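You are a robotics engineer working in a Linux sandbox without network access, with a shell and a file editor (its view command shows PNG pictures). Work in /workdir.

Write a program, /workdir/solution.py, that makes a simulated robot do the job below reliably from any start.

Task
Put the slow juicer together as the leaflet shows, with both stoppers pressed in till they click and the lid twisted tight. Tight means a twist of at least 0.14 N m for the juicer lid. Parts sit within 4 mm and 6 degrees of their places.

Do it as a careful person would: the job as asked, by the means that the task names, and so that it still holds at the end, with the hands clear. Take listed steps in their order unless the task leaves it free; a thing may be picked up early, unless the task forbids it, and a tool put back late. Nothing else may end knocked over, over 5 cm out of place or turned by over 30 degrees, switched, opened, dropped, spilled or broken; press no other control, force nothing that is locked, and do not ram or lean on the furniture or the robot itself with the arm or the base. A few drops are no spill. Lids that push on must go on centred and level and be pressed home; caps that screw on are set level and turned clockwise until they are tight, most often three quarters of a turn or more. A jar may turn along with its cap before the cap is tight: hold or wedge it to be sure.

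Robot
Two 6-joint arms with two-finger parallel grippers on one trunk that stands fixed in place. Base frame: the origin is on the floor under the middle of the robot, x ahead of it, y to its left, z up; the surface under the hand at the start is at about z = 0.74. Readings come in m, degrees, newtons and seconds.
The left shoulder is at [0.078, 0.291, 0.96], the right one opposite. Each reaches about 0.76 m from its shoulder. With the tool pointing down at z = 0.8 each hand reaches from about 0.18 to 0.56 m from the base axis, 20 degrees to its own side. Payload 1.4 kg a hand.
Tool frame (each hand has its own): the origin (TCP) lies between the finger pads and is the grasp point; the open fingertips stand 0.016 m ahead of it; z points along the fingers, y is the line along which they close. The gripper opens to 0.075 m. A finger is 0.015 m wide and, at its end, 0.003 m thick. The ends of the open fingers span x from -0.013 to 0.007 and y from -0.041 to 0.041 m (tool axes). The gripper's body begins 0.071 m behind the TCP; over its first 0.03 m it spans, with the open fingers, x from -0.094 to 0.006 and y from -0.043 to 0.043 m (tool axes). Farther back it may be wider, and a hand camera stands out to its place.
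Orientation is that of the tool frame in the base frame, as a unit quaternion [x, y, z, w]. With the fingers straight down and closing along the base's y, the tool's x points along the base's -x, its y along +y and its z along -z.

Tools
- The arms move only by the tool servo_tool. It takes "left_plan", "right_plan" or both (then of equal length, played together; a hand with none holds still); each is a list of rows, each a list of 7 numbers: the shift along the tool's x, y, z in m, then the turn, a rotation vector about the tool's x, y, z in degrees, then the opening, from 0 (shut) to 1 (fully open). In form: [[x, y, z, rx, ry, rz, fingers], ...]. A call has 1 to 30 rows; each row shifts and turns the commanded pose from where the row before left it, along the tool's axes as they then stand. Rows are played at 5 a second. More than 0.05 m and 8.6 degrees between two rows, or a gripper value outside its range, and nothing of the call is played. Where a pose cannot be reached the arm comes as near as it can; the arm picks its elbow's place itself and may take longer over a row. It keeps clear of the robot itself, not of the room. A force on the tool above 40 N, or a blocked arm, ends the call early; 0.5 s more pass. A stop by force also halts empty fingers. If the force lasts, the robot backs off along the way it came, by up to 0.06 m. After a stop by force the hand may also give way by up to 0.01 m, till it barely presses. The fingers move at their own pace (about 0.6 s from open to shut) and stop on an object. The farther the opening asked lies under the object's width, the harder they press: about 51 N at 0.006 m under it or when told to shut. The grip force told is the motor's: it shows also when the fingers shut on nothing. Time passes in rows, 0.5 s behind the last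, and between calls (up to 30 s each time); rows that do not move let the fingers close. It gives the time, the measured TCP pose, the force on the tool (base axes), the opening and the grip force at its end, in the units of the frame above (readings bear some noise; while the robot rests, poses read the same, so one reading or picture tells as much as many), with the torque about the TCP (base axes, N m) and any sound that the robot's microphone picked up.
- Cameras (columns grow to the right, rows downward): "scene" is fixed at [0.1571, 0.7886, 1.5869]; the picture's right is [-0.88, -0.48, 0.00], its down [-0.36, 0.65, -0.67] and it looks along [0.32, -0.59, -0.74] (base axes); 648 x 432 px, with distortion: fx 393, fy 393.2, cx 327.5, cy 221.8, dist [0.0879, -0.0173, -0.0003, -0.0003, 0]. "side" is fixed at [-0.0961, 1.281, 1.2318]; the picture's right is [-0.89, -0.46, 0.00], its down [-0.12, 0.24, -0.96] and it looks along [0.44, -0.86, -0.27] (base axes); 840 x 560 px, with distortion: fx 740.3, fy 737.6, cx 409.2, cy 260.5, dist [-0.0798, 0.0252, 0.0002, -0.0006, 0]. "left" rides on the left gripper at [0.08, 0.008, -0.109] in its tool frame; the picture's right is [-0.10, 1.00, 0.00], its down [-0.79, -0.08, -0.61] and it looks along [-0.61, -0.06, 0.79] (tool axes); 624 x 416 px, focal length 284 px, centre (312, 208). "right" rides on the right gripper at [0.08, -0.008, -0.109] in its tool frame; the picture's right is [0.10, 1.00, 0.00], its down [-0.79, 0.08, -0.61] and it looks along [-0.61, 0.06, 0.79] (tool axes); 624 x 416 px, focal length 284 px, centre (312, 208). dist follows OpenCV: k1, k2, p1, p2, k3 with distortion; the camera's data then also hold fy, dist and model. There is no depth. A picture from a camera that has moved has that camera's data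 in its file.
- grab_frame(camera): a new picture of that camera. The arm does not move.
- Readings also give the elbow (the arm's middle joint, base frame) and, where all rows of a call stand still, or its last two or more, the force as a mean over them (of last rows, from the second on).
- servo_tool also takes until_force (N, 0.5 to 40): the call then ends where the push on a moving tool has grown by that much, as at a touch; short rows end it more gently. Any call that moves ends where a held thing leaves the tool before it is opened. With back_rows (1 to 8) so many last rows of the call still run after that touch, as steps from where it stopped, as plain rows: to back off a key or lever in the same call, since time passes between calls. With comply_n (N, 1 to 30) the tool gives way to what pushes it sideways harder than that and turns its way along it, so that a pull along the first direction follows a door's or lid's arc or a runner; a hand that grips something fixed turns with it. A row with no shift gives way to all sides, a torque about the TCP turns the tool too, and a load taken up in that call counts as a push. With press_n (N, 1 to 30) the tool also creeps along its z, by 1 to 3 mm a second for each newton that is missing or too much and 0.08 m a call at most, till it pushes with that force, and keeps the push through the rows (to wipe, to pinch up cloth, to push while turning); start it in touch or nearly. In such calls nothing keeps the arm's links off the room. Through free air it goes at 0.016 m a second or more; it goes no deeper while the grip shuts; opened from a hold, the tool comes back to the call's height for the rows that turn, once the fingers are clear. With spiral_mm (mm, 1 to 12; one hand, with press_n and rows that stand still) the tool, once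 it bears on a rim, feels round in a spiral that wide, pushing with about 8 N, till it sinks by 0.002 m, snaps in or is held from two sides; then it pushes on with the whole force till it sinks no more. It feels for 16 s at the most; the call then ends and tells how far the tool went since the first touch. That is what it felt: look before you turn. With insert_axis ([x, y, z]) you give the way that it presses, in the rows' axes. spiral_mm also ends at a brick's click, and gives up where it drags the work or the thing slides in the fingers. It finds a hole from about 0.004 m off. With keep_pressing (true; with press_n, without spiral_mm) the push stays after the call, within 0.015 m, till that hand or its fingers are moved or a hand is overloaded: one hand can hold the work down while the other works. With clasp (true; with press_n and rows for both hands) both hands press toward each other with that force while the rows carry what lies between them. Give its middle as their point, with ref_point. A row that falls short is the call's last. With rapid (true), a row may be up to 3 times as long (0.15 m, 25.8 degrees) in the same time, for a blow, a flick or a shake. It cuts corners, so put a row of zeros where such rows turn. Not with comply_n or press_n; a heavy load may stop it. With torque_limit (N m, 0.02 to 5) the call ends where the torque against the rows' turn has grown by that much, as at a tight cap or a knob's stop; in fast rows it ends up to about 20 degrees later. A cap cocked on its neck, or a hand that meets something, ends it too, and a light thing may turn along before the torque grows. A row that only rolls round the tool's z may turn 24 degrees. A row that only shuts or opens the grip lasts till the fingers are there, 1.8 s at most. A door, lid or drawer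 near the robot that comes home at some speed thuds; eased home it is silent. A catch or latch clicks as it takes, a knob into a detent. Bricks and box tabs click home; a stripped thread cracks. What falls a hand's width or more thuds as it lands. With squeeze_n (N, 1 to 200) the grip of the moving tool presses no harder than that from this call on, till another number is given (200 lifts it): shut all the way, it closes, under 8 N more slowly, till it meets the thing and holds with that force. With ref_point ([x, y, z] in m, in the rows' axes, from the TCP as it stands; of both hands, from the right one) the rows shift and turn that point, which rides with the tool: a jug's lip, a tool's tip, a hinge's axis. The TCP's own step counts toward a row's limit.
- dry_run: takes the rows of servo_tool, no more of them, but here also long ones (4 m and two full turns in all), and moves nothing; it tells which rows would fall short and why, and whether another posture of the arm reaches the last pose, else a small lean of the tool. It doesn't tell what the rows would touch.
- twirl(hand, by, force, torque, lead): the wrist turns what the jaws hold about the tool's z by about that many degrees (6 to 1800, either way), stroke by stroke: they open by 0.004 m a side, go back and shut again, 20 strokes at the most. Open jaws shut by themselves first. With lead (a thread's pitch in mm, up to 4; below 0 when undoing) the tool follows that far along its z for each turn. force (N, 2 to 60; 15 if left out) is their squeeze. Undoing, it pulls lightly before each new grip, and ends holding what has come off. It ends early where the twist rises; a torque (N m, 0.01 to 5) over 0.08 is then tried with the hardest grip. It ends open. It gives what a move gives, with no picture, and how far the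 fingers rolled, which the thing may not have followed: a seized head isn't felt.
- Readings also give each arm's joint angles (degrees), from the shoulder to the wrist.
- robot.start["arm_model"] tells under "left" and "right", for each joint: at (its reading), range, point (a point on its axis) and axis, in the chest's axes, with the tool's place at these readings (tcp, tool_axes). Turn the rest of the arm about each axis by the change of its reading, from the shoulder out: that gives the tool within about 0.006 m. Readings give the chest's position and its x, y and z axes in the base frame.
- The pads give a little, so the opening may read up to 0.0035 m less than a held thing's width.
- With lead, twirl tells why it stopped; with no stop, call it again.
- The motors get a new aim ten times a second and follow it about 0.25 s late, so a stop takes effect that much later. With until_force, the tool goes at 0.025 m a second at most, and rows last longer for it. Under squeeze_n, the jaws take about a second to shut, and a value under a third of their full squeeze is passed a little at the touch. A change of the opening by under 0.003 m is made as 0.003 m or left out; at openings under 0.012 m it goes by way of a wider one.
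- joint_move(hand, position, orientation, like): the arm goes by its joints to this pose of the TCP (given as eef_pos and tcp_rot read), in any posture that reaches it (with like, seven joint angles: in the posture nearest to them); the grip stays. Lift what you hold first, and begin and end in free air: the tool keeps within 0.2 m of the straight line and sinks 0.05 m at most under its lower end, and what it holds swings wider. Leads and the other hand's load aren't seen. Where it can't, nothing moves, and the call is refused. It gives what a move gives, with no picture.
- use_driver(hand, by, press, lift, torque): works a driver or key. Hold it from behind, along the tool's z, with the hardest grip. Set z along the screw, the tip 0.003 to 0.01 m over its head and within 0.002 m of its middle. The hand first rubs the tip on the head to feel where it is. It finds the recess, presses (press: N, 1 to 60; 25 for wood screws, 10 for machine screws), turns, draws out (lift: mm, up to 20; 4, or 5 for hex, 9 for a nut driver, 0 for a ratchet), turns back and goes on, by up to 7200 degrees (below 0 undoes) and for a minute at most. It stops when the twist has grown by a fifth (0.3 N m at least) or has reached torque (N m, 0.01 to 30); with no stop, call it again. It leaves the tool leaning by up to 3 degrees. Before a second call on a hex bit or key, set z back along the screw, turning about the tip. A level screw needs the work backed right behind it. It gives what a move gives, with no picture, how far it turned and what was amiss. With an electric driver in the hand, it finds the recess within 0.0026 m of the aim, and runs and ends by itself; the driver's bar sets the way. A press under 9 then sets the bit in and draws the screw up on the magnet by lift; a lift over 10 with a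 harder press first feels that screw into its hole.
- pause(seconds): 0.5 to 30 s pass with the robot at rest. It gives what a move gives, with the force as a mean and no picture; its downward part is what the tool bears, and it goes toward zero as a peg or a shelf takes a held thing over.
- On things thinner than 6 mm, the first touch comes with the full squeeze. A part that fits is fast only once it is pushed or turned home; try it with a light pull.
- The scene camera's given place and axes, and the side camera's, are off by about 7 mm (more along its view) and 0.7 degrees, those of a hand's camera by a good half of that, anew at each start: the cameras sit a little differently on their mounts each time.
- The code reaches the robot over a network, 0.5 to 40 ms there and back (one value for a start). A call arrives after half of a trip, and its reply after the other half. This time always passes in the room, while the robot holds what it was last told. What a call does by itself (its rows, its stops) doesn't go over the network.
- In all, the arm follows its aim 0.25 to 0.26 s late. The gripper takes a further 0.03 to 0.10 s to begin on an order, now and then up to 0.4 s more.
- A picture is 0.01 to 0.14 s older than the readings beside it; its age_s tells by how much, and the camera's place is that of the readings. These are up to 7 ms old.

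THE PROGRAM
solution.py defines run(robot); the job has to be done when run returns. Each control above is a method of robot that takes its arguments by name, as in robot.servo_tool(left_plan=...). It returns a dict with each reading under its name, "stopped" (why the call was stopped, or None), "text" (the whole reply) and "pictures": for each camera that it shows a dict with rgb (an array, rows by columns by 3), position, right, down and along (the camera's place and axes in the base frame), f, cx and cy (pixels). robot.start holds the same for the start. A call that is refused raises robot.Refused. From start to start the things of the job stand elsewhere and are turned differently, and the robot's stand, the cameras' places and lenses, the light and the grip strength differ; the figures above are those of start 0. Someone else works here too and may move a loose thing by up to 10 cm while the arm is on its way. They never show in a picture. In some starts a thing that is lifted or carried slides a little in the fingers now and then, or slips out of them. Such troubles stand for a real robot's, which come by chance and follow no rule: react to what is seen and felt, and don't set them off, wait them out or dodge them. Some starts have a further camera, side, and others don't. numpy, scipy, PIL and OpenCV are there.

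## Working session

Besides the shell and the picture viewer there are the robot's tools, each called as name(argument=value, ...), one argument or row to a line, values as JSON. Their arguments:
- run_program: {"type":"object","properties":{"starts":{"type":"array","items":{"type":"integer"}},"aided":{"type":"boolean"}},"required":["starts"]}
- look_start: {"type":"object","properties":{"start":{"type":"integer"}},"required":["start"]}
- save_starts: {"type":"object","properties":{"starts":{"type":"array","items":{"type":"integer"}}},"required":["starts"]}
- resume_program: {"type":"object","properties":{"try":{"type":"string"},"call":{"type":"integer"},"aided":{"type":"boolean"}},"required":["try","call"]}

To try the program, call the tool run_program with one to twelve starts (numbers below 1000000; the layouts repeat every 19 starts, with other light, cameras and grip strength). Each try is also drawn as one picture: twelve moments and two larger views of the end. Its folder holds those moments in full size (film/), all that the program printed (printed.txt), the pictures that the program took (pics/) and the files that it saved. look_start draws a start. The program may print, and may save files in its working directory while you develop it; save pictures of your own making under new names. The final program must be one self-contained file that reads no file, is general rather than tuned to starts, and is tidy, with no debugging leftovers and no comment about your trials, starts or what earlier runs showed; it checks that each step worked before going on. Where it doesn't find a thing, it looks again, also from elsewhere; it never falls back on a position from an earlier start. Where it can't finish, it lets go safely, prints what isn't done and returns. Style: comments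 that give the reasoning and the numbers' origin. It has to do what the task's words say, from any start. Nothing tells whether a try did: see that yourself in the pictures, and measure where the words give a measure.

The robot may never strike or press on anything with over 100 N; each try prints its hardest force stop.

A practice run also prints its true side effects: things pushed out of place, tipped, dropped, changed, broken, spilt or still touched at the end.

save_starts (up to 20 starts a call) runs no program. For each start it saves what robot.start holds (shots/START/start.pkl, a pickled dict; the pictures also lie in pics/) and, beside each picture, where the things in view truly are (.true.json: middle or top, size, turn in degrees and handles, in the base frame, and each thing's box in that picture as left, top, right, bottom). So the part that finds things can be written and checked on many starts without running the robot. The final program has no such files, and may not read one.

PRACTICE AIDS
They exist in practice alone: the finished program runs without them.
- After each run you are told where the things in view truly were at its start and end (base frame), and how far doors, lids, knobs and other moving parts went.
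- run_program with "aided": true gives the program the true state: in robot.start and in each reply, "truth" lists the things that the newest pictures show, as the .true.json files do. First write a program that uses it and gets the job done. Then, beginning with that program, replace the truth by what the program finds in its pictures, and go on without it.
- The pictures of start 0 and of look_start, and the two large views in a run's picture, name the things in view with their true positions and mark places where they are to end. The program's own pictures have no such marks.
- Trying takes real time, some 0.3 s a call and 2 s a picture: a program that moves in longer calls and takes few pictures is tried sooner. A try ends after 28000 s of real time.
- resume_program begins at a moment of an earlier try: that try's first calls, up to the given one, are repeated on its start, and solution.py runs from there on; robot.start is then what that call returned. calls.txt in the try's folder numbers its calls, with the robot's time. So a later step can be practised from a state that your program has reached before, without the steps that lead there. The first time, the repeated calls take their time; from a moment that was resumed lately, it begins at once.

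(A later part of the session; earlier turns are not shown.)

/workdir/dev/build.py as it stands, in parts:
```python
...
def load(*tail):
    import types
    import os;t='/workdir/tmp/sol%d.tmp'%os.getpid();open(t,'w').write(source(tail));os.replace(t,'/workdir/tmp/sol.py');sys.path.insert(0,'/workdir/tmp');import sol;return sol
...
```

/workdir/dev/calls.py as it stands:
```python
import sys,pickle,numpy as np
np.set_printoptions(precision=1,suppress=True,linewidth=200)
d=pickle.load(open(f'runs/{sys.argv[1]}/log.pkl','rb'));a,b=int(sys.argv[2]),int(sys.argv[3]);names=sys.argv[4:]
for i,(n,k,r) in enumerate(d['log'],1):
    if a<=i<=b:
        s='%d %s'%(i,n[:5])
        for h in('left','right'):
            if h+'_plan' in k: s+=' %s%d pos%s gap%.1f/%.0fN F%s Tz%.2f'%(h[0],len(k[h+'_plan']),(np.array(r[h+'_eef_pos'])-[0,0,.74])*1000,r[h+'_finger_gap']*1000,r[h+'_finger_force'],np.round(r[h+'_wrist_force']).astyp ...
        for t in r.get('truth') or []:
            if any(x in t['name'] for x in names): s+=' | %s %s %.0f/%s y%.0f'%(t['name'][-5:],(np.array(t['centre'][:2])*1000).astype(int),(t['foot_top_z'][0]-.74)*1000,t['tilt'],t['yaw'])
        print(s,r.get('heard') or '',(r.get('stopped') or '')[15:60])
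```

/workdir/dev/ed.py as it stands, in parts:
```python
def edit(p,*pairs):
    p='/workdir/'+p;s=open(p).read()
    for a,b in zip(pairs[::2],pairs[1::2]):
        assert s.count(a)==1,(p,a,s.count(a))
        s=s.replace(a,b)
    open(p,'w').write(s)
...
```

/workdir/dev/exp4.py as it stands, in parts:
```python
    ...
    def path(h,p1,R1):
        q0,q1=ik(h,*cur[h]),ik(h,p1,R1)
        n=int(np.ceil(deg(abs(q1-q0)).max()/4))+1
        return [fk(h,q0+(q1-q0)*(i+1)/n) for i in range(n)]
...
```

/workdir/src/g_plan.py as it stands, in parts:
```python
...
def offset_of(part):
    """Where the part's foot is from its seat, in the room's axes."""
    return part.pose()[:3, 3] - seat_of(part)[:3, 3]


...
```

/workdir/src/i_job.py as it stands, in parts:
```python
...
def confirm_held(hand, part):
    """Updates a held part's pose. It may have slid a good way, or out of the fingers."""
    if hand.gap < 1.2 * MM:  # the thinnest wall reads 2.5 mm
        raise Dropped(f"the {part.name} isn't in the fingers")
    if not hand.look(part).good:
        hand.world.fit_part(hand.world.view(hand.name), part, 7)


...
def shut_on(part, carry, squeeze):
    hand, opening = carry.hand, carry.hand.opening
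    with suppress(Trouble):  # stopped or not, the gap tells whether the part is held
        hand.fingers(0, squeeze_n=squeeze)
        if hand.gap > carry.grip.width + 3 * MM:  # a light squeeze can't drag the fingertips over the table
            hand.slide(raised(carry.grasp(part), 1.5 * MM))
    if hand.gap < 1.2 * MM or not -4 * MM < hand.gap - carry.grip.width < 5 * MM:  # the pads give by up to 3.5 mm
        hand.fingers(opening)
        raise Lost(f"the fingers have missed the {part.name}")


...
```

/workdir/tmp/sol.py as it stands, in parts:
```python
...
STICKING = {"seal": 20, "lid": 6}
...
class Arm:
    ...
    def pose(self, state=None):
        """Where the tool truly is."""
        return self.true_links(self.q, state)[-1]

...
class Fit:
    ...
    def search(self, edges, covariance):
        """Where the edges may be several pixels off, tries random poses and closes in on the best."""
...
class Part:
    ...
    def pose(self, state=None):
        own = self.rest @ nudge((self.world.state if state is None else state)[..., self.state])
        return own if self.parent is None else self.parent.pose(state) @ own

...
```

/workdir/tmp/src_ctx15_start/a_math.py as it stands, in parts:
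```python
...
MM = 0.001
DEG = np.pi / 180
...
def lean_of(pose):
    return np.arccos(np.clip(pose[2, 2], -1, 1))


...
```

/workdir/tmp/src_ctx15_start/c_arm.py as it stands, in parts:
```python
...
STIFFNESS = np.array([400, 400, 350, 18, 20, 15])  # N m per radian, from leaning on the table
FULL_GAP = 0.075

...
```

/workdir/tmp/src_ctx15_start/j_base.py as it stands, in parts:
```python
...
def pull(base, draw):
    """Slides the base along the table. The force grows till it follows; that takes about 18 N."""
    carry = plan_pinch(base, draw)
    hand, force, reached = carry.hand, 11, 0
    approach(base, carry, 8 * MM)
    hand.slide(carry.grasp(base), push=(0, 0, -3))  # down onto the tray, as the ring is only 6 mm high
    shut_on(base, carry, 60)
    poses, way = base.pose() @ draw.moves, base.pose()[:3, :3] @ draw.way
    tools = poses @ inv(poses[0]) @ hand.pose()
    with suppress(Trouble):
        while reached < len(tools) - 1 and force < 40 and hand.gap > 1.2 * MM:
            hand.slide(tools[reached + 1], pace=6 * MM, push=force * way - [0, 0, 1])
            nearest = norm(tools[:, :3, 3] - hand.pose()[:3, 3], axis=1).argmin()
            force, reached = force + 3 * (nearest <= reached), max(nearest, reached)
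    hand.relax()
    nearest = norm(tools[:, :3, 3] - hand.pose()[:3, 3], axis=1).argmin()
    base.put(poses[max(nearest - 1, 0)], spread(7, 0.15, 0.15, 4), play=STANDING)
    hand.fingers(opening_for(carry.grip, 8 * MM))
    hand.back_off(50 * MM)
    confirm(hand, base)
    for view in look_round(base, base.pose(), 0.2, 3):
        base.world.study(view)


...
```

run_program(
  starts=[201,202,203,204,205,206],
  aided=true,
)

```text
start 201: the program ran to its end; ended at 712 s after 541 calls; force stops 0; side effects: none; picture: runs/067_start201/film.png
truly, at the start (base frame, m): juicer base middle [0.501, 0.04, 0.818], turned -89.0 degrees; juice cup middle [0.355, -0.394, 0.783], turned -177.0 degrees; pulp cup middle [0.367, 0.052, 0.783], turned -112.0 degrees; cup sieve middle [0.373, -0.115, 0.752], turned 153.0 degrees; juicer bowl middle [0.577, 0.321, 0.769], turned -111.0 degrees; shaft seal middle [0.282, 0.148, 0.744], turned 118.0 degrees; wiper cage middle [0.342, 0.299, 0.773], turned -119.0 degrees; juicing screen middle [0.376, 0.461, 0.779], turned -4.0 degrees; auger middle [0.301, -0.22, 0.784], turned 60.0 degrees; hopper middle [0.564, -0.391, 0.762], turned 162.0 degrees; pusher middle [0.275, -0.052, 0.788], turned -124.0 degrees; spout stopper middle [0.388, -0.201, 0.75], turned -2.0 degrees; spout stopper middle [0.271, -0.118, 0.75], turned -99.0 degrees; juicer lid middle [0.541, -0.208, 0.792], turned 24.0 degrees
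truly, at the end (base frame, m): juicer base middle [0.501, 0.04, 0.818], turned -89.0 degrees; juice cup middle [0.503, -0.057, 0.795], turned -95.0 degrees; cup sieve middle [0.503, -0.056, 0.836], turned -171.0 degrees; juicer bowl middle [0.501, 0.042, 0.894], turned -90.0 degrees; wiper cage middle [0.501, 0.042, 0.902], turned -90.0 degrees; juicing screen middle [0.502, 0.042, 0.908], turned -64.0 degrees; auger middle [0.502, 0.04, 0.922], turned 91.0 degrees; hopper middle [0.502, 0.042, 1.027], turned -156.0 degrees; pusher middle [0.502, 0.042, 1.019], turned -83.0 degrees; spout stopper middle [0.501, -0.038, 0.896], turned 47.0 degrees; juicer lid middle [0.501, 0.042, 0.967], turned -136.0 degrees
pulcup juicup sie bow sea [214 a part has slipped out of the fingers] <sought 233 cage at[430.> cag x scr aug pulsto juisto lid hop pus
all seated | calls 541 real 1048 cpu 146

start 202: the program ran to its end; ended at 669 s after 530 calls; force stops 0; side effects: none; picture: runs/067_start202/film.png
truly, at the start (base frame, m): juicer base middle [0.57, 0.14, 0.818], turned -90.0 degrees; juice cup middle [0.439, -0.19, 0.783], turned -37.0 degrees; pulp cup middle [0.704, 0.134, 0.783], turned 145.0 degrees; cup sieve middle [0.416, 0.179, 0.752], turned 39.0 degrees; juicer bowl middle [0.615, 0.454, 0.769], turned -61.0 degrees; shaft seal middle [0.438, -0.082, 0.744], turned -57.0 degrees; wiper cage middle [0.416, 0.394, 0.773], turned -73.0 degrees; juicing screen middle [0.433, 0.543, 0.779], turned -90.0 degrees; auger middle [0.445, 0.022, 0.784], turned -72.0 degrees; hopper middle [0.653, -0.35, 0.762], turned 143.0 degrees; pusher middle [0.36, -0.238, 0.788], turned -87.0 degrees; spout stopper middle [0.522, -0.13, 0.75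], turned 103.0 degrees; spout stopper middle [0.325, -0.167, 0.75], turned 29.0 degrees; juicer lid middle [0.639, -0.101, 0.792], turned -82.0 degrees
truly, at the end (base frame, m): juicer base middle [0.57, 0.14, 0.818], turned -90.0 degrees; juice cup middle [0.57, 0.043, 0.795], turned -6.0 degrees; pulp cup middle [0.571, 0.238, 0.795], turned 159.0 degrees; cup sieve middle [0.571, 0.044, 0.836], turned 39.0 degrees; juicer bowl middle [0.57, 0.141, 0.894], turned -91.0 degrees; wiper cage middle [0.57, 0.141, 0.902], turned -92.0 degrees; juicing screen middle [0.57, 0.141, 0.908], turned -150.0 degrees; auger middle [0.57, 0.14, 0.922], turned -84.0 degrees; hopper middle [0.57, 0.142, 1.027], turned -154.0 degrees; pusher middle [0.57, 0.142, 1.019], turned -46.0 degrees; spout stopper middle [0.569, 0.061, 0.896], turned 143.0 degrees; spout stopper middle [0.572, 0.221, 0.896], turned 29.0 degrees; juicer lid middle [0.57, 0.141, 0.967], turned 117.0 degrees
pulcup juicup sie bow sea cag scr aug pulsto juisto lid hop? hop pus
all seated | calls 530 real 977 cpu 119

start 203: the program ran to its end; ended at 55 s after 38 calls; force stops 0; side effects: none; picture: runs/067_start203/film.png
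truly, at the start (base frame, m): juicer base middle [0.57, -0.01, 0.818], turned -90.0 degrees; juice cup middle [0.473, -0.426, 0.783], turned -97.0 degrees; pulp cup middle [0.355, 0.111, 0.783], turned -87.0 degrees; cup sieve middle [0.427, -0.126, 0.752], turned -100.0 degrees; juicer bowl middle [0.807, 0.211, 0.769], turned 78.0 degrees; shaft seal middle [0.684, -0.133, 0.744], turned -140.0 degrees; wiper cage middle [0.482, 0.232, 0.773], turned 115.0 degrees; juicing screen middle [0.406, 0.391, 0.779], turned 70.0 degrees; auger middle [0.354, -0.284, 0.784], turned -87.0 degrees; hopper middle [0.63, -0.432, 0.762], turned 108.0 degrees; pusher middle [0.387, -0.418, 0.788], turned -179.0 degrees; spout stopper middle [0.336, -0.122, 0.75], turned -151.0 degrees; spout stopper middle [0.359, 0.018, 0.75], turned 104.0 degrees; juicer lid middle [0.527, -0.26, 0.792], turned -170.0 degrees
truly, at the end (base frame, m): juicer base middle [0.57, -0.01, 0.818], turned -90.0 degrees; juice cup middle [0.473, -0.426, 0.783], turned -97.0 degrees; pulp cup middle [0.355, 0.111, 0.783], turned -87.0 degrees; cup sieve middle [0.427, -0.126, 0.752], turned -100.0 degrees; juicer bowl middle [0.807, 0.211, 0.769], turned 78.0 degrees; shaft seal middle [0.684, -0.133, 0.744], turned -140.0 degrees; wiper cage middle [0.482, 0.232, 0.773], turned 115.0 degrees; juicing screen middle [0.406, 0.391, 0.779], turned 70.0 degrees; auger middle [0.354, -0.284, 0.784], turned -87.0 degrees; hopper middle [0.63, -0.432, 0.762], turned 108.0 degrees; pusher middle [0.387, -0.418, 0.788], turned -179.0 degrees; spout stopper middle [0.336, -0.122, 0.75], turned -151.0 degrees; spout stopper middle [0.359, 0.018, 0.75], turned 104.0 degrees; juicer lid middle [0.527, -0.26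, 0.792], turned -170.0 degrees
else pose
                                                          ~~~~~^^^^^^
  File "solution.py", line 1509, in stuck
    offset = offset_of(part)
  File "solution.py", line 1493, in offset_of
    return part.pose()[:3, 3] - seat_of(part)[:3, 3]
                                ~~~~~~~^^^^^^
  File "solution.py", line 1484, in seat_of
    support = part.world.parts[part.step.support]
                               ^^^^^^^^^^^^^^^^^
AttributeError: 'NoneType' object has no attribute 'support'

<CRASH hand.travel(hand.joints_for(backed_off(carry.grasp(part), 50 *>
OFF pulp cup[ -22.4 -215.   -12. ] t0 y0; juice cup[317.4 -97.  -12. ] t0 y0; sieve[  17.4 -143.   -84. ] t0 y0 | calls 38 real 144 cpu 40

start 204: the program ran to its end; ended at 770 s after 561 calls; force stops 0; side effects: none; picture: runs/067_start204/film.png
truly, at the start (base frame, m): juicer base middle [0.471, 0.059, 0.818], turned -86.0 degrees; juice cup middle [0.349, -0.299, 0.783], turned 127.0 degrees; pulp cup middle [0.234, 0.154, 0.783], turned 73.0 degrees; cup sieve middle [0.318, -0.031, 0.752], turned 171.0 degrees; juicer bowl middle [0.694, 0.221, 0.769], turned 48.0 degrees; shaft seal middle [0.45, -0.119, 0.744], turned 96.0 degrees; wiper cage middle [0.377, 0.28, 0.773], turned -72.0 degrees; juicing screen middle [0.423, 0.473, 0.779], turned -110.0 degrees; auger middle [0.397, -0.2, 0.784], turned -20.0 degrees; hopper middle [0.556, -0.367, 0.762], turned -18.0 degrees; pusher middle [0.299, -0.181, 0.788], turned -103.0 degrees; spout stopper middle [0.339, -0.124, 0.75], turned -73.0 degrees; spout stopper middle [0.422, -0.273, 0.75], turned -126.0 degrees; juicer lid middle [0.567, -0.202, 0.792], turned 99.0 degrees
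truly, at the end (base frame, m): juicer base middle [0.471, 0.059, 0.818], turned -86.0 degrees; juice cup middle [0.479, -0.037, 0.795], turned -158.0 degrees; pulp cup middle [0.464, 0.157, 0.795], turned -2.0 degrees; cup sieve middle [0.478, -0.037, 0.836], turned -175.0 degrees; juicer bowl middle [0.471, 0.061, 0.894], turned -87.0 degrees; wiper cage middle [0.471, 0.06, 0.902], turned -87.0 degrees; juicing screen middle [0.472, 0.06, 0.908], turned -165.0 degrees; auger middle [0.471, 0.059, 0.922], turned -21.0 degrees; hopper middle [0.472, 0.062, 1.027], turned 41.0 degrees; pusher middle [0.472, 0.061, 1.019], turned -69.0 degrees; spout stopper middle [0.467, 0.141, 0.896], turned -88.0 degrees; juicer lid middle [0.471, 0.061, 0.967], turned -66.0 degrees
pulcup juicup sie [142 a part has slipped out of the fingers] <sought 157 bowl at[631.> bow? bow sea cag scr aug pulsto juisto lid hop pus
OFF hopper[-2.9  1.2 -0. ] t0 y0 | calls 561 real 1069 cpu 163

start 205: the program ran to its end; ended at 116 s after 67 calls; force stops 0; side effects: none; picture: runs/067_start205/film.png
truly, at the start (base frame, m): juicer base middle [0.621, 0.042, 0.818], turned 1.0 degrees; juice cup middle [0.577, -0.338, 0.783], turned -75.0 degrees; pulp cup middle [0.326, -0.199, 0.783], turned -99.0 degrees; cup sieve middle [0.327, -0.054, 0.752], turned 159.0 degrees; juicer bowl middle [0.712, 0.285, 0.769], turned 178.0 degrees; shaft seal middle [0.419, -0.272, 0.744], turned -45.0 degrees; wiper cage middle [0.418, 0.274, 0.773], turned 5.0 degrees; juicing screen middle [0.49, 0.454, 0.779], turned -140.0 degrees; auger middle [0.365, 0.075, 0.784], turned 49.0 degrees; hopper middle [0.477, -0.485, 0.762], turned 124.0 degrees; pusher middle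 [0.492, -0.369, 0.788], turned 129.0 degrees; spout stopper middle [0.376, -0.394, 0.75], turned 72.0 degrees; spout stopper middle [0.353, -0.345, 0.75], turned 106.0 degrees; juicer lid middle [0.478, -0.131, 0.792], turned 97.0 degrees
truly, at the end (base frame, m): juicer base middle [0.621, 0.042, 0.818], turned 1.0 degrees; juice cup middle [0.577, -0.338, 0.783], turned -75.0 degrees; pulp cup middle [0.326, -0.199, 0.783], turned -99.0 degrees; cup sieve middle [0.327, -0.054, 0.752], turned 159.0 degrees; juicer bowl middle [0.712, 0.285, 0.769], turned 178.0 degrees; shaft seal middle [0.419, -0.272, 0.744], turned -45.0 degrees; wiper cage middle [0.418, 0.274, 0.773], turned 5.0 degrees; juicing screen middle [0.49, 0.454, 0.779], turned -140.0 degrees; auger middle [0.439, 0.178, 0.784], turned 69.0 degrees; hopper middle [0.477, -0.485, 0.762], turned 124.0 degrees; pusher middle [0.492, -0.369, 0.788], turned 129.0 degrees; spout stopper middle [0.376, -0.394, 0.75], turned 72.0 degrees; spout stopper middle [0.353, -0.345, 0.75], turned 106.0 degrees; juicer lid middle [0.478, -0.131, 0.792], turned 97.0 degrees
else pose
                                                          ~~~~~^^^^^^
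  File "solution.py", line 1509, in stuck
    offset = offset_of(part)
  File "solution.py", line 1493, in offset_of
    return part.pose()[:3, 3] - seat_of(part)[:3, 3]
                                ~~~~~~~^^^^^^
  File "solution.py", line 1484, in seat_of
    support = part.world.parts[part.step.support]
                               ^^^^^^^^^^^^^^^^^
AttributeError: 'NoneType' object has no attribute 'support'

aug? <CRASH hand.travel(hand.joints_for(backed_off(carry.grasp(part), 50 *>
OFF pulp cup[-200.6 -235.8  -12. ] t0 y0; juice cup[-149.2 -379.2  -12. ] t0 y0; sieve[-394.2  -90.9  -84. ] t0 y0 | calls 67 real 188 cpu 48

start 206: the program ran to its end; ended at 856 s after 615 calls; force stops 0; side effects: none; picture: runs/067_start206/film.png
truly, at the start (base frame, m): juicer base middle [0.583, 0.209, 0.818], turned 116.0 degrees; juice cup middle [0.268, -0.335, 0.783], turned -148.0 degrees; pulp cup middle [0.351, 0.226, 0.783], turned -70.0 degrees; cup sieve middle [0.262, 0.163, 0.752], turned 82.0 degrees; juicer bowl middle [0.623, 0.468, 0.769], turned 154.0 degrees; shaft seal middle [0.294, 0.09, 0.744], turned -56.0 degrees; wiper cage middle [0.326, 0.377, 0.773], turned -5.0 degrees; juicing screen middle [0.311, 0.542, 0.779], turned -179.0 degrees; auger middle [0.37, 0.022, 0.784], turned 108.0 degrees; hopper middle [0.453, -0.31, 0.762], turned -52.0 degrees; pusher middle [0.259, -0.014, 0.788], turned 37.0 degrees; spout stopper middle [0.342, -0.217, 0.75], turned -1.0 degrees; spout stopper middle [0.301, -0.172, 0.75], turned -12.0 degrees; juicer lid middle [0.503, -0.12, 0.792], turned 125.0 degrees
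truly, at the end (base frame, m): juicer base middle [0.583, 0.209, 0.818], turned 116.0 degrees; juice cup middle [0.542, 0.297, 0.795], turned -102.0 degrees; pulp cup middle [0.625, 0.12, 0.795], turned -73.0 degrees; cup sieve middle [0.541, 0.298, 0.836], turned 98.0 degrees; juicer bowl middle [0.584, 0.208, 0.894], turned 115.0 degrees; wiper cage middle [0.583, 0.208, 0.902], turned -65.0 degrees; juicing screen middle [0.584, 0.209, 0.908], turned 133.0 degrees; auger middle [0.583, 0.209, 0.921], turned 121.0 degrees; hopper middle [0.584, 0.208, 1.027], turned 21.0 degrees; pusher middle [0.583, 0.208, 1.019], turned 164.0 degrees; spout stopper middle [0.617, 0.135, 0.896], turned 94.0 degrees; spout stopper middle [0.55, 0.28, 0.896], turned 3.0 degrees; juicer lid middle [0.584, 0.208, 0.967], turned -20.0 degrees
pulcup juicup sie [146 a part has slipped out of the fingers] <sought 161 bowl at[491.> bow sea cag scr x aug pulsto juisto lid hop? hop [533 a part has slipped out of the fingers] <sought 549 pusher at[382.> pus? pus
all seated | calls 615 real 1179 cpu 180
```

```bash
cd /workdir && python3 - <<'E'
import sys;sys.path.insert(0,'dev')
from ed import edit
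edit('src/g_plan.py',
'''    offset = offset_of(part)
    return (lean_of(part.pose()) < STICKING.get(part.name, 0) * DEG and norm(offset[:2]) < 4 * MM
            and offset[Z] < (part.step.rest + 4) * MM)
''',
'''    if lean_of(part.pose()) >= STICKING.get(part.name, 0) * DEG:
        return False
    offset = offset_of(part)
    return norm(offset[:2]) < 4 * MM and offset[Z] < (part.step.rest + 4) * MM
''')
E
grep -n -A4 "^def lean_of" src/a_math.py; for r in 202 206; do grep -A24 -m1 "== .* hopper" runs/067_start$r/trace.txt | grep -v "look"; done; grep -A12 -m1 "== .* hopper" runs/067_start204/trace.txt | grep -v look
```

```text
101:def lean_of(pose):
102-    return np.arccos(np.clip(pose[2, 2], -1, 1))
103-
104-
105-def footprint(points):
== 435 hopper right tilt35 cost5.6 via [420. -20.]
    held 449 q0.68 n174 j-1 L1  at[ 653. -346.   37.] err[ 1 -2 -1] foot35 tilt1 gap3.4
    held 451 q0.66 n165 j-1 L1  at[419. -22.  33.] err[-1 -1 -1] foot33 tilt0 gap3.4
    held 456 q0.59 n168 j-1 L1  at[420. -21.  10.] err[-1 -1 -2] foot10 tilt0 gap3.4
    held 460 q0.53 n176 j-1 L1  at[421. -20.  -1.] err[-1 -2 -2] foot0 tilt0 gap3.4
  descend 460 True aside [0. 0.] F [0. 1. 0.]
    seen 464 q0.67 n157 j-1 L1  at[421. -19.   0.] err[-1 -2 -1] foot0 tilt0
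  moved 464 hopper False
== 464 hopper left tilt45 cost2.5 
    held 478 q0.49 n204 j-1 L1  at[420. -17.  37.] err[-1 -1 -2] foot37 tilt0 gap2.5
    held 480 q0.55 n203 j-1 L1  off[ 0.4 -0.9 31.8] lean0 err[ 1  0 -2] foot297 tilt0 gap2.5
    held 485 q0.55 n203 j-1 L1  off[-0.3 -0.1 21.3] lean0 err[ 0  0 -1] foot287 tilt0 gap2.5
    held 490 q0.57 n202 j-1 L1  off[ 0.   0.1 -0.6] lean0 err[ 0  0 -1] foot265 tilt0 gap2.5
  descend 490 True aside [0. 0.] F [ 2. -0.  3.]
    seen 494 q0.55 n179 j-1 L1  off[ 0.3  0.1 -0.8] lean0 err[ 0  1 -1] foot265 tilt0
  moved 494 hopper True
== 494 pusher left tilt60 cost1.8 
== 457 hopper right tilt25 cost5.5 via [380. -60.]
    held 471 q0.81 n160 j-1 L1  at[ 458. -306.   39.] err[ 1 -2 -1] foot39 tilt1 gap2.9
    held 473 q0.80 n161 j-1 L1  at[381. -59.  37.] err[ 0 -1 -1] foot37 tilt1 gap2.9
    held 478 q0.73 n160 j-1 L1  at[380. -60.  11.] err[ 0 -2 -2] foot11 tilt0 gap2.9
    held 482 q0.68 n160 j-1 L1  at[381. -59.  -0.] err[ 0 -2 -2] foot0 tilt0 gap2.9
  descend 482 True aside [0. 0.] F [ 0. -1.  3.]
    seen 486 q0.75 n162 j-1 L1  at[381. -59.   0.] err[ 0 -1 -1] foot0 tilt0
  moved 486 hopper False
== 486 hopper left tilt45 cost2.5 
    held 500 q0.68 n189 j-1 L1  at[379. -56.  37.] err[ 0 -1 -2] foot37 tilt0 gap3.6
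    held 502 q0.67 n189 j-1 L1  off[-0.7  3.2 29. ] lean0 err[ 0  1 -1] foot294 tilt0 gap3.6
    held 507 q0.67 n189 j-1 L1  off[-1.2  1.3 17.3] lean1 err[ 0  0 -1] foot282 tilt1 gap3.6
    held 515 q0.68 n189 j-1 L1  off[ 0.3  0.2 -0.2] lean0 err[ 0  0 -1] foot265 tilt0 gap3.6
  descend 515 True aside [0. 0.] F [ 1. -0.  5.]
    seen 519 q0.66 n184 j-1 L1  off[-0.   0.2 -0.3] lean0 err[ 0  0 -1] foot265 tilt0
  moved 519 hopper True
== 519 pusher left tilt55 cost1.7 
== 493 hopper right tilt45 cost2.5 
    held 507 q0.61 n207 j-1 L1  at[ 557. -367.   29.] err[-2 -2  0] foot22 tilt5 gap1.7
    held 509 q0.53 n207 j-1 L1  off[-0.5  0.2 30.8] lean0 err[-2 -1 -1] foot295 tilt1 gap1.7
    held 514 q0.54 n207 j-1 L1  off[-2.5 -0.8 19.8] lean1 err[ 0 -1 -1] foot284 tilt1 gap1.7
    held 520 q0.54 n207 j-1 L1  off[ 0.8 -0.4  0. ] lean1 err[ 0 -1 -2] foot264 tilt2 gap1.3
  descend 520 True aside [0. 0.] F [1. 1. 4.]
    seen 524 q0.66 n167 j-1 L1  off[ 0.4 -0.1  0.5] lean0 err[ 1 -1  0] foot265 tilt0
  moved 524 hopper True
== 524 pusher left tilt50 cost1.4 
```

```bash
cd /workdir && python3 - <<'E'
import glob,re,collections
R=collections.defaultdict(list)
for f in sorted(glob.glob('runs/*/trace.txt')):
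    part=None;m={}
    for l in open(f):
        w=l.split()
        if w and w[0]=='==': part=' '.join(x for x in w[2:4] if x not in('left','right'));hand='left' if 'left' in w else 'right'
        if w and w[0]=='held':
            g=re.search(r'gap([\d.-]+)',l)
            if g: m[part,hand]=min(m.get((part,hand),99),float(g[1]))
    for (p,h),g in m.items(): R[p].append((g,f[5:17],h[0]))
for p,v in R.items(): print(p,len(v),sorted(v)[:6] if min(v)[0]<3 else min(v))
E
ls runs/*/log.pkl | wc -l; python3 dev/calls.py 067_start204 503 523 hopper
```

```text
pulp cup 124 (4.1, '055_start164', 'l')
juice cup 133 [(2.2, '039_start119', 'r'), (3.0, '055_start162', 'l'), (3.2, '059_start181', 'l'), (3.6, '062_start200', 'l'), (3.9, '055_start167', 'r'), (4.0, '037_start124', 'l')]
sieve 118 (55.8, '032_start91/', 'l')
bowl 112 [(2.8, '036_start4/t', 'l'), (2.9, '028_start49/', 'l'), (2.9, '040_start128', 'l'), (2.9, '041_start146', 'l'), (2.9, '055_start166', 'l'), (2.9, '056_start165', 'l')]
seal 131 (21.8, '034_start7/t', 'l')
cage 106 [(2.7, '032_start91/', 'l'), (2.8, '036_start17/', 'r'), (2.8, '044_start0/t', 'l'), (2.8, '044_start5/t', 'l'), (2.9, '028_start44/', 'l'), (2.9, '032_start74/', 'r')]
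screen 104 [(1.8, '044_start0/t', 'l'), (1.8, '054_start157', 'l'), (1.8, '055_start167', 'l'), (1.8, '059_start181', 'l'), (1.9, '034_start11/', 'l'), (2.0, '062_start195', 'l')]
auger 110 (16.9, '032_start74/', 'r')
pulp stopper 114 (18.3, '034_start14/', 'l')
juice stopper 106 (21.3, '044_start0/t', 'r')
lid 99 (41.2, '024_start38/', 'l')
None 6 [(2.0, '025_start49/', 'l'), (2.5, '025_start50/', 'l'), (2.5, '025_start52/', 'l'), (3.0, '025_start54/', 'l'), (3.1, '025_start46/', 'l'), (4.3, '025_start42/', 'l')]
hopper 121 [(1.3, '067_start204', 'r'), (1.6, '040_start126', 'l'), (2.0, '033_start101', 'r'), (2.2, '055_start164', 'l'), (2.4, '034_start4/t', 'r'), (2.5, '041_start145', 'l')]
pusher 101 (22.6, '028_start44/', 'l')
92
503 grab_ | opper [ 556 -367] 0/0 y-18  
504 servo r3 pos[ 549.6 -327.4   55.5] gap21.1/0N F[-2  1  1] Tz0.02 | opper [ 556 -367] 0/0 y-18  
505 servo r1 pos[ 550.1 -327.5   55.1] gap3.3/30N F[-1  0  0] Tz0.01 | opper [ 555 -367] -1/1 y-20  
506 servo r5 pos[ 550.5 -328.1   93.8] gap1.7/33N F[-1  0 -1] Tz-0.04 | opper [ 562 -365] 22/5 y-11  
507 grab_ | opper [ 562 -365] 22/5 y-11  
508 servo r25 pos[429.8  83.7 361.6] gap1.7/33N F[-1  0  0] Tz0.02 | opper [472  61] 295/1 y42  
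509 grab_ | opper [472  61] 295/1 y42  
510 grab_ | opper [472  61] 295/1 y42  
511 grab_ | opper [472  61] 295/1 y42  
512 servo r3 pos[430.9  83.7 358.3] gap1.7/33N F[-3 -2 -3] Tz0.04 | opper [471  63] 292/0 y42  
513 servo r3 pos[429.2  82.5 351.4] gap1.7/33N F[1 2 2] Tz0.03 | opper [469  61] 284/1 y42  
514 grab_ | opper [469  61] 284/1 y42  
515 servo r3 pos[430.5  82.7 348.8] gap1.7/33N F[1 2 1] Tz0.03 | opper [470  62] 282/1 y42  
516 servo r3 pos[431.4  83.1 343.8] gap1.7/33N F[5 4 3] Tz0.05 | opper [472  62] 276/1 y42  
517 servo r3 pos[431.4  83.7 339.1] gap1.7/33N F[1 2 1] Tz0.01 | opper [472  62] 272/1 y42  
518 servo r3 pos[431.4  83.4 333.7] gap1.7/34N F[1 1 2] Tz0.03 | opper [472  62] 266/1 y42  
519 servo r3 pos[431.9  83.9 330.9] gap1.3/33N F[1 1 4] Tz-0.01 | opper [472  61] 264/2 y41  
520 grab_ | opper [472  61] 264/2 y41  
521 servo r3 pos[431.7  84.6 331.2] gap1.3/33N F[-2 -4 -1] Tz-0.03 | opper [472  62] 264/2 y41  
522 servo r1 pos[432.6  84.8 330.7] gap13.5/0N F[2 2 1] Tz-0.01 | opper [472  61] 265/0 y41  
523 servo r5 pos[423.7  72.4 378.1] gap13.5/0N F[-2 -2 -1] Tz-0.01 | opper [472  61] 265/0 y41  
```

```bash
cd /workdir && cat > dev/t73.py <<'E'
import glob,pickle,numpy as np
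for f in sorted(glob.glob('runs/*/log.pkl')):
    try: d=pickle.load(open(f,'rb'))
    except Exception as e: continue
    if not isinstance(d,dict) or 'log' not in d: continue
    out=[]
    for i,e in enumerate(d['log'],1):
        if len(e)!=3: continue
        n,k,r=e
        for h in('left','right'):
            if h+'_plan' in k and k[h+'_plan'][-1][-1]==0 and r[h+'_finger_gap']<.0016: out.append('%d%s:%.1f/%.0f'%(i,h[0],r[h+'_finger_gap']*1e3,r[h+'_finger_force']))
    if out: print(f[5:17],'%.1f %.1f'%(d['start']['left_finger_gap']*1e3,d['start']['right_finger_gap']*1e3),out[:8])
E
timeout 550 python3 dev/t73.py
```

```text
008_start11/ 75.0 75.0 ['227l:0.0/43', '228l:0.0/43', '229l:0.0/43', '231l:0.0/43', '232l:0.0/43', '234l:0.0/43', '235l:0.0/43', '236l:0.0/43']
009_start11/ 75.0 75.0 ['39l:0.0/26', '41l:0.0/26', '43l:0.0/25', '44l:0.0/26', '45l:0.0/25', '171l:0.0/0', '173l:0.0/1']
010_start7/l 37.4 67.1 ['170l:0.0/0', '171l:0.0/0', '173l:0.0/0', '175l:0.0/0', '177l:0.0/0', '188l:0.0/0', '189l:0.0/0', '191l:0.0/0']
011_start7/l 24.5 67.1 ['139l:0.0/2', '140l:0.0/2', '141l:0.0/2', '142l:0.0/2', '143l:0.0/2', '144l:0.0/2', '145l:0.0/2', '146l:0.0/1']
016_start7/l 33.5 56.3 ['375r:0.0/44', '376r:0.0/44', '377r:0.0/44', '378r:0.0/44', '379r:0.0/44', '380r:0.0/44', '381r:0.0/44', '382r:0.0/44']
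034_start4/l 74.9 74.9 ['471r:0.0/22']
057_start173 75.1 75.1 ['400l:0.9/0']
057_start174 75.0 75.0 ['441l:0.0/9']
058_start173 13.3 35.1 ['400l:0.0/46']
067_start201 75.0 75.0 ['214l:0.7/0']
067_start204 74.9 74.9 ['142l:0.0/28', '519r:1.3/33', '521r:1.3/33']
067_start206 74.9 74.9 ['146l:0.0/26', '533l:0.7/0']
```

```bash
cd /workdir && grep -n "1\.2 \* MM" src/*.py; grep -n "FULL_GAP =" src/*.py; python3 - <<'E'
import sys,re;sys.path.insert(0,'dev')
from ed import edit
l=[x for x in open('src/c_arm.py') if x.startswith('FULL_GAP =')][0]
edit('src/c_arm.py',l,l+'NO_GAP = 0.6 * MM  # shut on nothing, the fingers read 0; on the thinnest wall, as the pads give, 1.3 mm or more\n')
edit('src/i_job.py','hand.gap < 1.2 * MM:  # the thinnest wall reads 2.5 mm','hand.gap < NO_GAP:','hand.gap < 1.2 * MM or','hand.gap < NO_GAP or')
edit('src/j_base.py','hand.gap > 1.2 * MM','hand.gap > NO_GAP')
E
python3 dev/build.py aid rec trace; cat src/a_math.py src/c_arm.py; df -h /workdir | tail -1
```

```text
src/i_job.py:37:    if hand.gap < 1.2 * MM:  # the thinnest wall reads 2.5 mm
src/i_job.py:70:    if hand.gap < 1.2 * MM or not -4 * MM < hand.gap - carry.grip.width < 5 * MM:  # the pads give by up to 3.5 mm
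src/j_base.py:83:        while reached < len(tools) - 1 and force < 40 and hand.gap > 1.2 * MM:
src/c_arm.py:12:FULL_GAP = 0.075
2450 lines
"""Puts the slow juicer together in the leaflet's order.

The arms' readings are off by millimetres and degrees, so all is done by sight: the parts' shapes are fitted to the
pictures, and each fit corrects both the part's pose and the arm's errors. A part counts as done once it is seen on
its seat, has clicked or is felt to be tight. One that is moved or slips is sought and taken again.
"""
from collections import namedtuple
from contextlib import suppress
from functools import cached_property, lru_cache
from itertools import chain, islice, product

import cv2
import numpy as np
from numpy.linalg import inv, norm
from scipy.sparse.csgraph import dijkstra
from scipy.spatial import cKDTree
from scipy.spatial.distance import cdist
from scipy.spatial.transform import Rotation

MM = 0.001
DEG = np.pi / 180
TABLE = 0.74  # height of the table top, from the task
X, Y, Z = 0, 1, 2


class Trouble(Exception):
    """A step didn't come out as it should."""


class Lost(Trouble):
    """A part isn't where it is thought to be."""


class Dropped(Lost):
    """A part has left the fingers."""


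class NoWay(Trouble):
    """An arm can't get somewhere; it hasn't moved."""


# ---------------------------------------------------------------------------
# Poses are 4 x 4 matrices. All helpers also take stacks of them.
# ---------------------------------------------------------------------------

def shift(x=0.0, y=0.0, z=0.0):
    offset = np.stack(np.broadcast_arrays(x, y, z), -1)
    pose = np.zeros(offset.shape[:-1] + (4, 4)) + np.eye(4)
    pose[..., :3, 3] = offset
    return pose


def turn(axis, angle):
    pose = np.zeros(np.shape(angle) + (4, 4)) + np.eye(4)
    i, j = (axis + 1) % 3, (axis + 2) % 3
    pose[..., i, i] = pose[..., j, j] = np.cos(angle)
    pose[..., j, i], pose[..., i, j] = np.sin(angle), -np.sin(angle)
    return pose


def frame(axes, origin):
    pose = shift(*origin)
    pose[:3, :3] = Rotation.from_matrix(axes).as_matrix()
    return pose


def nudge(step):
    """The pose for six numbers: a shift and a rotation vector."""
    pose = shift(*np.moveaxis(step[..., :3], -1, 0))
    pose[..., :3, :3] = Rotation.from_rotvec(np.array(step[..., 3:])).as_matrix()
    return pose


def step_between(a, b):
    """The six numbers that lead from pose a to pose b, in a's axes."""
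    pose = inv(a) @ b
    return np.concatenate([pose[..., :3, 3], Rotation.from_matrix(pose[..., :3, :3]).as_rotvec()], -1)


def between(a, b, shares):
    return a @ nudge(np.multiply.outer(shares, step_between(a, b)))


def apply(pose, points):
    moved = np.asarray(points) @ np.swapaxes(pose[..., :3, :3], -1, -2)
    return moved + (pose[..., :3, 3] if np.ndim(points) == 1 else pose[..., None, :3, 3])


def unit(v):
    return v / np.maximum(norm(v, axis=-1, keepdims=True), 1e-12)


def wrap(angle, period=2 * np.pi):
    return (angle + period / 2) % period - period / 2


def yaw_of(pose):
    return np.arctan2(pose[1, 0] - pose[0, 1], pose[0, 0] + pose[1, 1])


def lean_of(pose):
    return np.arccos(np.clip(pose[2, 2], -1, 1))


def footprint(points):
    return cv2.convexHull(np.float32(points[:, :2]))


def spread(across, up, lean, yaw):
    """Standard deviations of a pose, given in mm and degrees."""
    return np.array([across * MM, across * MM, up * MM, lean * DEG, lean * DEG, yaw * DEG])


def tool_at(x, y, z, heading, tilt):
    """A tool pose with the fingers closing level, tilted from straight down toward the heading."""
    return shift(x, y, z) @ turn(Z, heading) @ turn(Y, np.pi - tilt)


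# ---------------------------------------------------------------------------
# The arms: geometry, and the errors that lie between their readings and the truth.
# ---------------------------------------------------------------------------

# Lengths and joint ranges are those of robot.start["arm_model"], the ranges less about 3 degrees.
UPPER_ARM, FOREARM, FOREARM_SET, WRIST = 0.264, 0.245, 0.06, 0.074
TOOL = shift(0.0437, 0, 0.1664)
JOINT_LOW = np.array([-145, -85, 15, -86, 5, -115]) * DEG
JOINT_HIGH = np.array([170, 115, 172, 86, 175, 115]) * DEG
STIFFNESS = np.array([400, 400, 350, 18, 20, 15])  # N m per radian, from leaning on the table
FULL_GAP = 0.075
NO_GAP = 0.6 * MM  # shut on nothing, the fingers read 0; on the thinnest wall, as the pads give, 1.3 mm or more

# A finger in slices, in mm and tool axes, as measured in the hand's own picture:
# z, lowest x, highest x, and its thickness at those two.
FINGER = np.array([(16.5, -6, 5.5, 2.4, 2.4), (1.5, -19, 6, 3, 5.2), (-11, -31, 6, 3, 7.4), (-38, -57, 6, 4, 19),
                   (-46, -68, 7, 6, 22.5), (-56, -94, 7.7, 22.7, 22.7), (-66, -94, 7.7, 22.7, 22.7)]) * MM
# What touches things is its convex hull, as the torques show when its flank is pressed on.
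FINGER_HULL = np.array([FINGER[0], np.array([-46, -82, 7.4, 20, 22.5]) * MM, *FINGER[-2:]])
# Its outline in the picture (x, distance from the pad's face, z), for finding the camera's mount.
FINGER_OUTLINE = np.array([(-55.8, 3, -37.5), (-24.4, 0.5, -4.3), (-6.1, 0.1, 16.1), (5, 0.2, 16.7), (6, 2.4, 15.9),
                           (5.8, 5.2, 1.5), (6, 7.4, -11.3), (5.5, 22.1, -45.4), (7.7, 22.7, -54)]) * MM
CARRIAGE = np.array([(x, y, z) for x in (-94, 7) for y in (-52, 52) for z in (-101, -66)]) * MM


def finger_slices(gap, levels=FINGER[:, 0], finger=FINGER):
    """Corners of the fingers' slices: (finger, slice, corner, xyz)."""
    x0, x1, t0, t1 = (np.interp(-levels, -finger[:, 0], column) for column in finger.T[1:])
    one = np.array([(x0, 0 * t0, levels), (x1, 0 * t1, levels), (x1, t1, levels), (x0, t0, levels)])
    one = one.transpose(2, 0, 1) + [0, gap / 2, 0]
    return np.array([one, one * [1, -1, 1]])


@lru_cache
def hand_balls(gap):
    """The hand as balls (x, y, z, radius) in tool axes. The fingers are points, too close for a wall to pass."""
    edges = finger_slices(gap, np.arange(16.5, -60, -3) * MM, FINGER_HULL)
    balls = [(*corner, 0) for corner in edges.reshape(-1, 3)]
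    for finger in finger_slices(gap, np.array([16.5, 9, 1.5, -7, -16, -26, -37, -50, -65]) * MM, FINGER_HULL):
        for corners in finger:
            spacing = 0.006 + 0.14 * (FINGER[0, 0] - corners[0, 2])
            for a, b in zip(corners, np.roll(corners, -1, 0)):
                n = int(np.ceil(norm(b - a) / spacing))
                balls += [(*(a + (b - a) * i / n), 0) for i in range(1, n)]
    balls += [(x, y, -0.083, 0.018) for x in (-0.08, -0.056, -0.032, -0.008) for y in np.linspace(-0.036, 0.036, 4)]
    balls += [(-0.0437, 0, z, 0.031) for z in (-0.11, -0.135, -0.16, -0.18)]  # the gripper's motor
    balls += [(x, 0, -0.128, 0.009) for x in np.arange(-0.005, 0.075, 0.012)]  # the camera's boom
    return np.array(balls + [(0.089, 0, -0.121, 0.021)])  # the camera


# Balls on the links: link number, place in that link's axes, radius.
LINK_BALLS = np.array([(0, 0, 0, -0.06, 0.045), (1, 0, 0, 0, 0.05), (2, 0, 0, 0, 0.05), (3, 0, 0, 0, 0.04)]
                      + [(1, 0, 0, z, 0.038) for z in (0.055, 0.105, 0.16, 0.21)]
                      + [(2, -FOREARM_SET, 0, z, 0.036) for z in (0.03, 0.075, 0.12, 0.16, 0.2)]
                      + [(3, -0.047, 0, WRIST, 0.037), (3, -0.03, 0, 0.03, 0.03)])


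class Arm:
    """One arm. Its share of the world's state vector holds the errors of its readings."""
    # Joint offsets, pose of the foot, sag per N m, camera mount, and what is left at any one posture.
    OFFSET, FOOT, SAG, MOUNT, LOCAL = slice(0, 6), slice(6, 12), slice(12, 18), slice(18, 24), slice(24, 30)
    # Their means and spreads, from comparing readings with pictures of known things.
    MEAN = np.r_[np.zeros(10), -0.7 * DEG, 0, np.array([0, 0.03, 0.07, 0.3, 0.5, 0]) * DEG, np.zeros(12)]
    SPREAD = np.r_[np.array([0.6, 0.7, 0.8, 2.2, 1.5, 3.2]) * DEG, spread(7, 7, 0.5, 0.3),
                   np.array([0.01, 0.04, 0.08, 0.2, 0.3, 0.01]) * DEG, spread(3, 5, 0.3, 0.3),
                   spread(0.6, 0.6, 0.2, 0.2)]

    def __init__(self, world, name):
        self.world, self.name = world, name
        self.side = 1 if name == "left" else -1
        self.shoulder = np.array([0.06, 0.3 * self.side, 0.96])
        self.state = world.enlarge(self.MEAN, self.SPREAD)
        right = unit(np.array([-0.097 * self.side, 0.995, 0]))
        along = unit(np.array([-0.608, -0.0592 * self.side, 0.7915]))
        self.mount = frame(np.c_[right, np.cross(along, right), along], (0.08, 0.0075 * self.side, -0.109))
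        self.read(world.robot.start)
        self.aim, self.opening = self.reading, FULL_GAP
        self.q_seen = self.q
        self.load, self.trim = None, np.zeros(3)

    def read(self, reply):
        axes = Rotation.from_quat(reply[self.name + "_tcp_rot"]).as_matrix()
        self.reading = frame(axes, reply[self.name + "_eef_pos"])
        self.q = self.solve(self.reading)[0]
        self.gap = reply[self.name + "_finger_gap"]
        self.force, self.torque = np.array(reply[self.name + "_wrist_force"]), np.array(reply[self.name + "_ft_torque"])

    def links(self, q):
        """Frames of the six links and the tool, by the arm's drawing."""
        q, side = np.moveaxis(q, -1, 0), self.side
        frames = [shift(*self.shoulder) @ turn(Z, -side * q[0])]
        for link in (shift(0.02) @ turn(Y, q[1]), shift(z=UPPER_ARM) @ turn(Y, q[2]),
                     shift(-FOREARM_SET, 0, FOREARM) @ turn(Y, q[3]),
                     shift(z=WRIST) @ turn(X, side * (np.pi / 2 - q[4])), turn(Z, -side * q[5]), TOOL):
            frames.append(frames[-1] @ link)
        return frames

    def solve(self, tool):
        """Joint angles for a tool pose, elbow up and bent by 6 degrees at least, and the reach that is to spare."""
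        wrist = tool @ inv(TOOL)
        x, y, z = np.moveaxis(wrist[..., :3, 3] - self.shoulder, -1, 0)
        bearing = np.arctan2(y, x)
        axes = turn(Z, -bearing) @ wrist
        pitch = wrap(np.arctan2(axes[..., 0, 2], axes[..., 2, 2]) - 0.75 * np.pi) + 0.75 * np.pi
        out, up = np.hypot(x, y) - 0.02 - WRIST * np.sin(pitch), z - WRIST * np.cos(pitch)
        forearm = np.hypot(FOREARM, FOREARM_SET)
        cosine = (out ** 2 + up ** 2 - UPPER_ARM ** 2 - forearm ** 2) / (2 * UPPER_ARM * forearm)
        bend = np.arccos(np.clip(cosine, -1, np.cos(6 * DEG)))
        lift = np.arctan2(out, up) - np.arctan2(forearm * np.sin(bend), UPPER_ARM + forearm * np.cos(bend))
        elbow = bend + np.arctan2(FOREARM_SET, FOREARM)
        swivel = np.pi / 2 + self.side * np.arcsin(np.clip(axes[..., 1, 2], -1, 1))
        roll = -self.side * np.arctan2(axes[..., 1, 0], axes[..., 1, 1])
        q = np.stack([-self.side * bearing, lift, elbow, pitch - lift - elbow, swivel, roll], -1)
        return q, UPPER_ARM + forearm - np.hypot(out, up)

    def joint_error(self, q, errors):
        """The joints' offsets, and their sag under the links' weight (kg and places fitted to pictures)."""
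        frames, torque = self.links(q), np.zeros(np.shape(q))
        for link, mass, place in ((1, 1.4, (0, 0, 0.13)), (2, 0.98, (-0.05, 0, 0.12)),
                                  (3, 0.47, (0, 0, 0.06)), (5, 1.0, (0.01, 0, 0.07))):
            for joint in range(1, min(link, 4) + 1):
                axis = frames[joint][..., :3, Y] if joint < 4 else -self.side * frames[joint][..., :3, X]
                lever = apply(frames[link], place) - frames[joint][..., :3, 3]
                torque[..., joint] += 9.81 * mass * np.cross(lever, axis)[..., Z]
        return errors[..., self.OFFSET] + errors[..., self.SAG] * torque

    def foot(self, errors):
        return shift(*self.shoulder) @ nudge(errors[..., self.FOOT]) @ shift(*-self.shoulder)

    def true_links(self, q, state=None):
        errors = (self.world.state if state is None else state)[..., self.state]
        frames = self.foot(errors) @ np.array(self.links(q + self.joint_error(q, errors)))
        frames[-1] = frames[-1] @ nudge(errors[..., self.LOCAL])
        return frames

    def pose(self, state=None):
        """Where the tool truly is."""
        return self.true_links(self.q, state)[-1]

    def joints_for(self, tool):
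        """The joint readings at which the tool truly has this pose, and their room to the limits.

        Each 1.5 mm of spare reach after the first count like a degree of room."""
        errors = self.world.state[self.state]
        q, spare = self.solve(inv(self.foot(errors)) @ tool @ inv(nudge(errors[self.LOCAL])))
        q = q - self.joint_error(q, errors)
        return q, np.minimum(np.minimum(q - JOINT_LOW, JOINT_HIGH - q).min(-1), (spare / (1.5 * MM) - 1) * DEG)

    def link_balls(self, frames):
        places = [apply(frames[int(ball[0])], ball[1:4]) for ball in LINK_BALLS]
        return np.stack(places, -2), LINK_BALLS[:, 4]

    def balls(self, q):
        """The whole arm, coarsely, at these joint readings."""
        frames, hand = self.true_links(q), hand_balls(round(self.gap, 3))
        hand = np.vstack([hand[hand[:, 3] > 0], [(-0.03, 0, -0.04, 0.055), (0, 0, 0, 0.012 + self.gap / 2)]])
        places, radii = self.link_balls(frames)
        return np.vstack([places, apply(frames[-1], hand[:, :3])]), np.r_[radii, hand[:, 3]]

/dev/vda        252G   15G   67G  19% /
```

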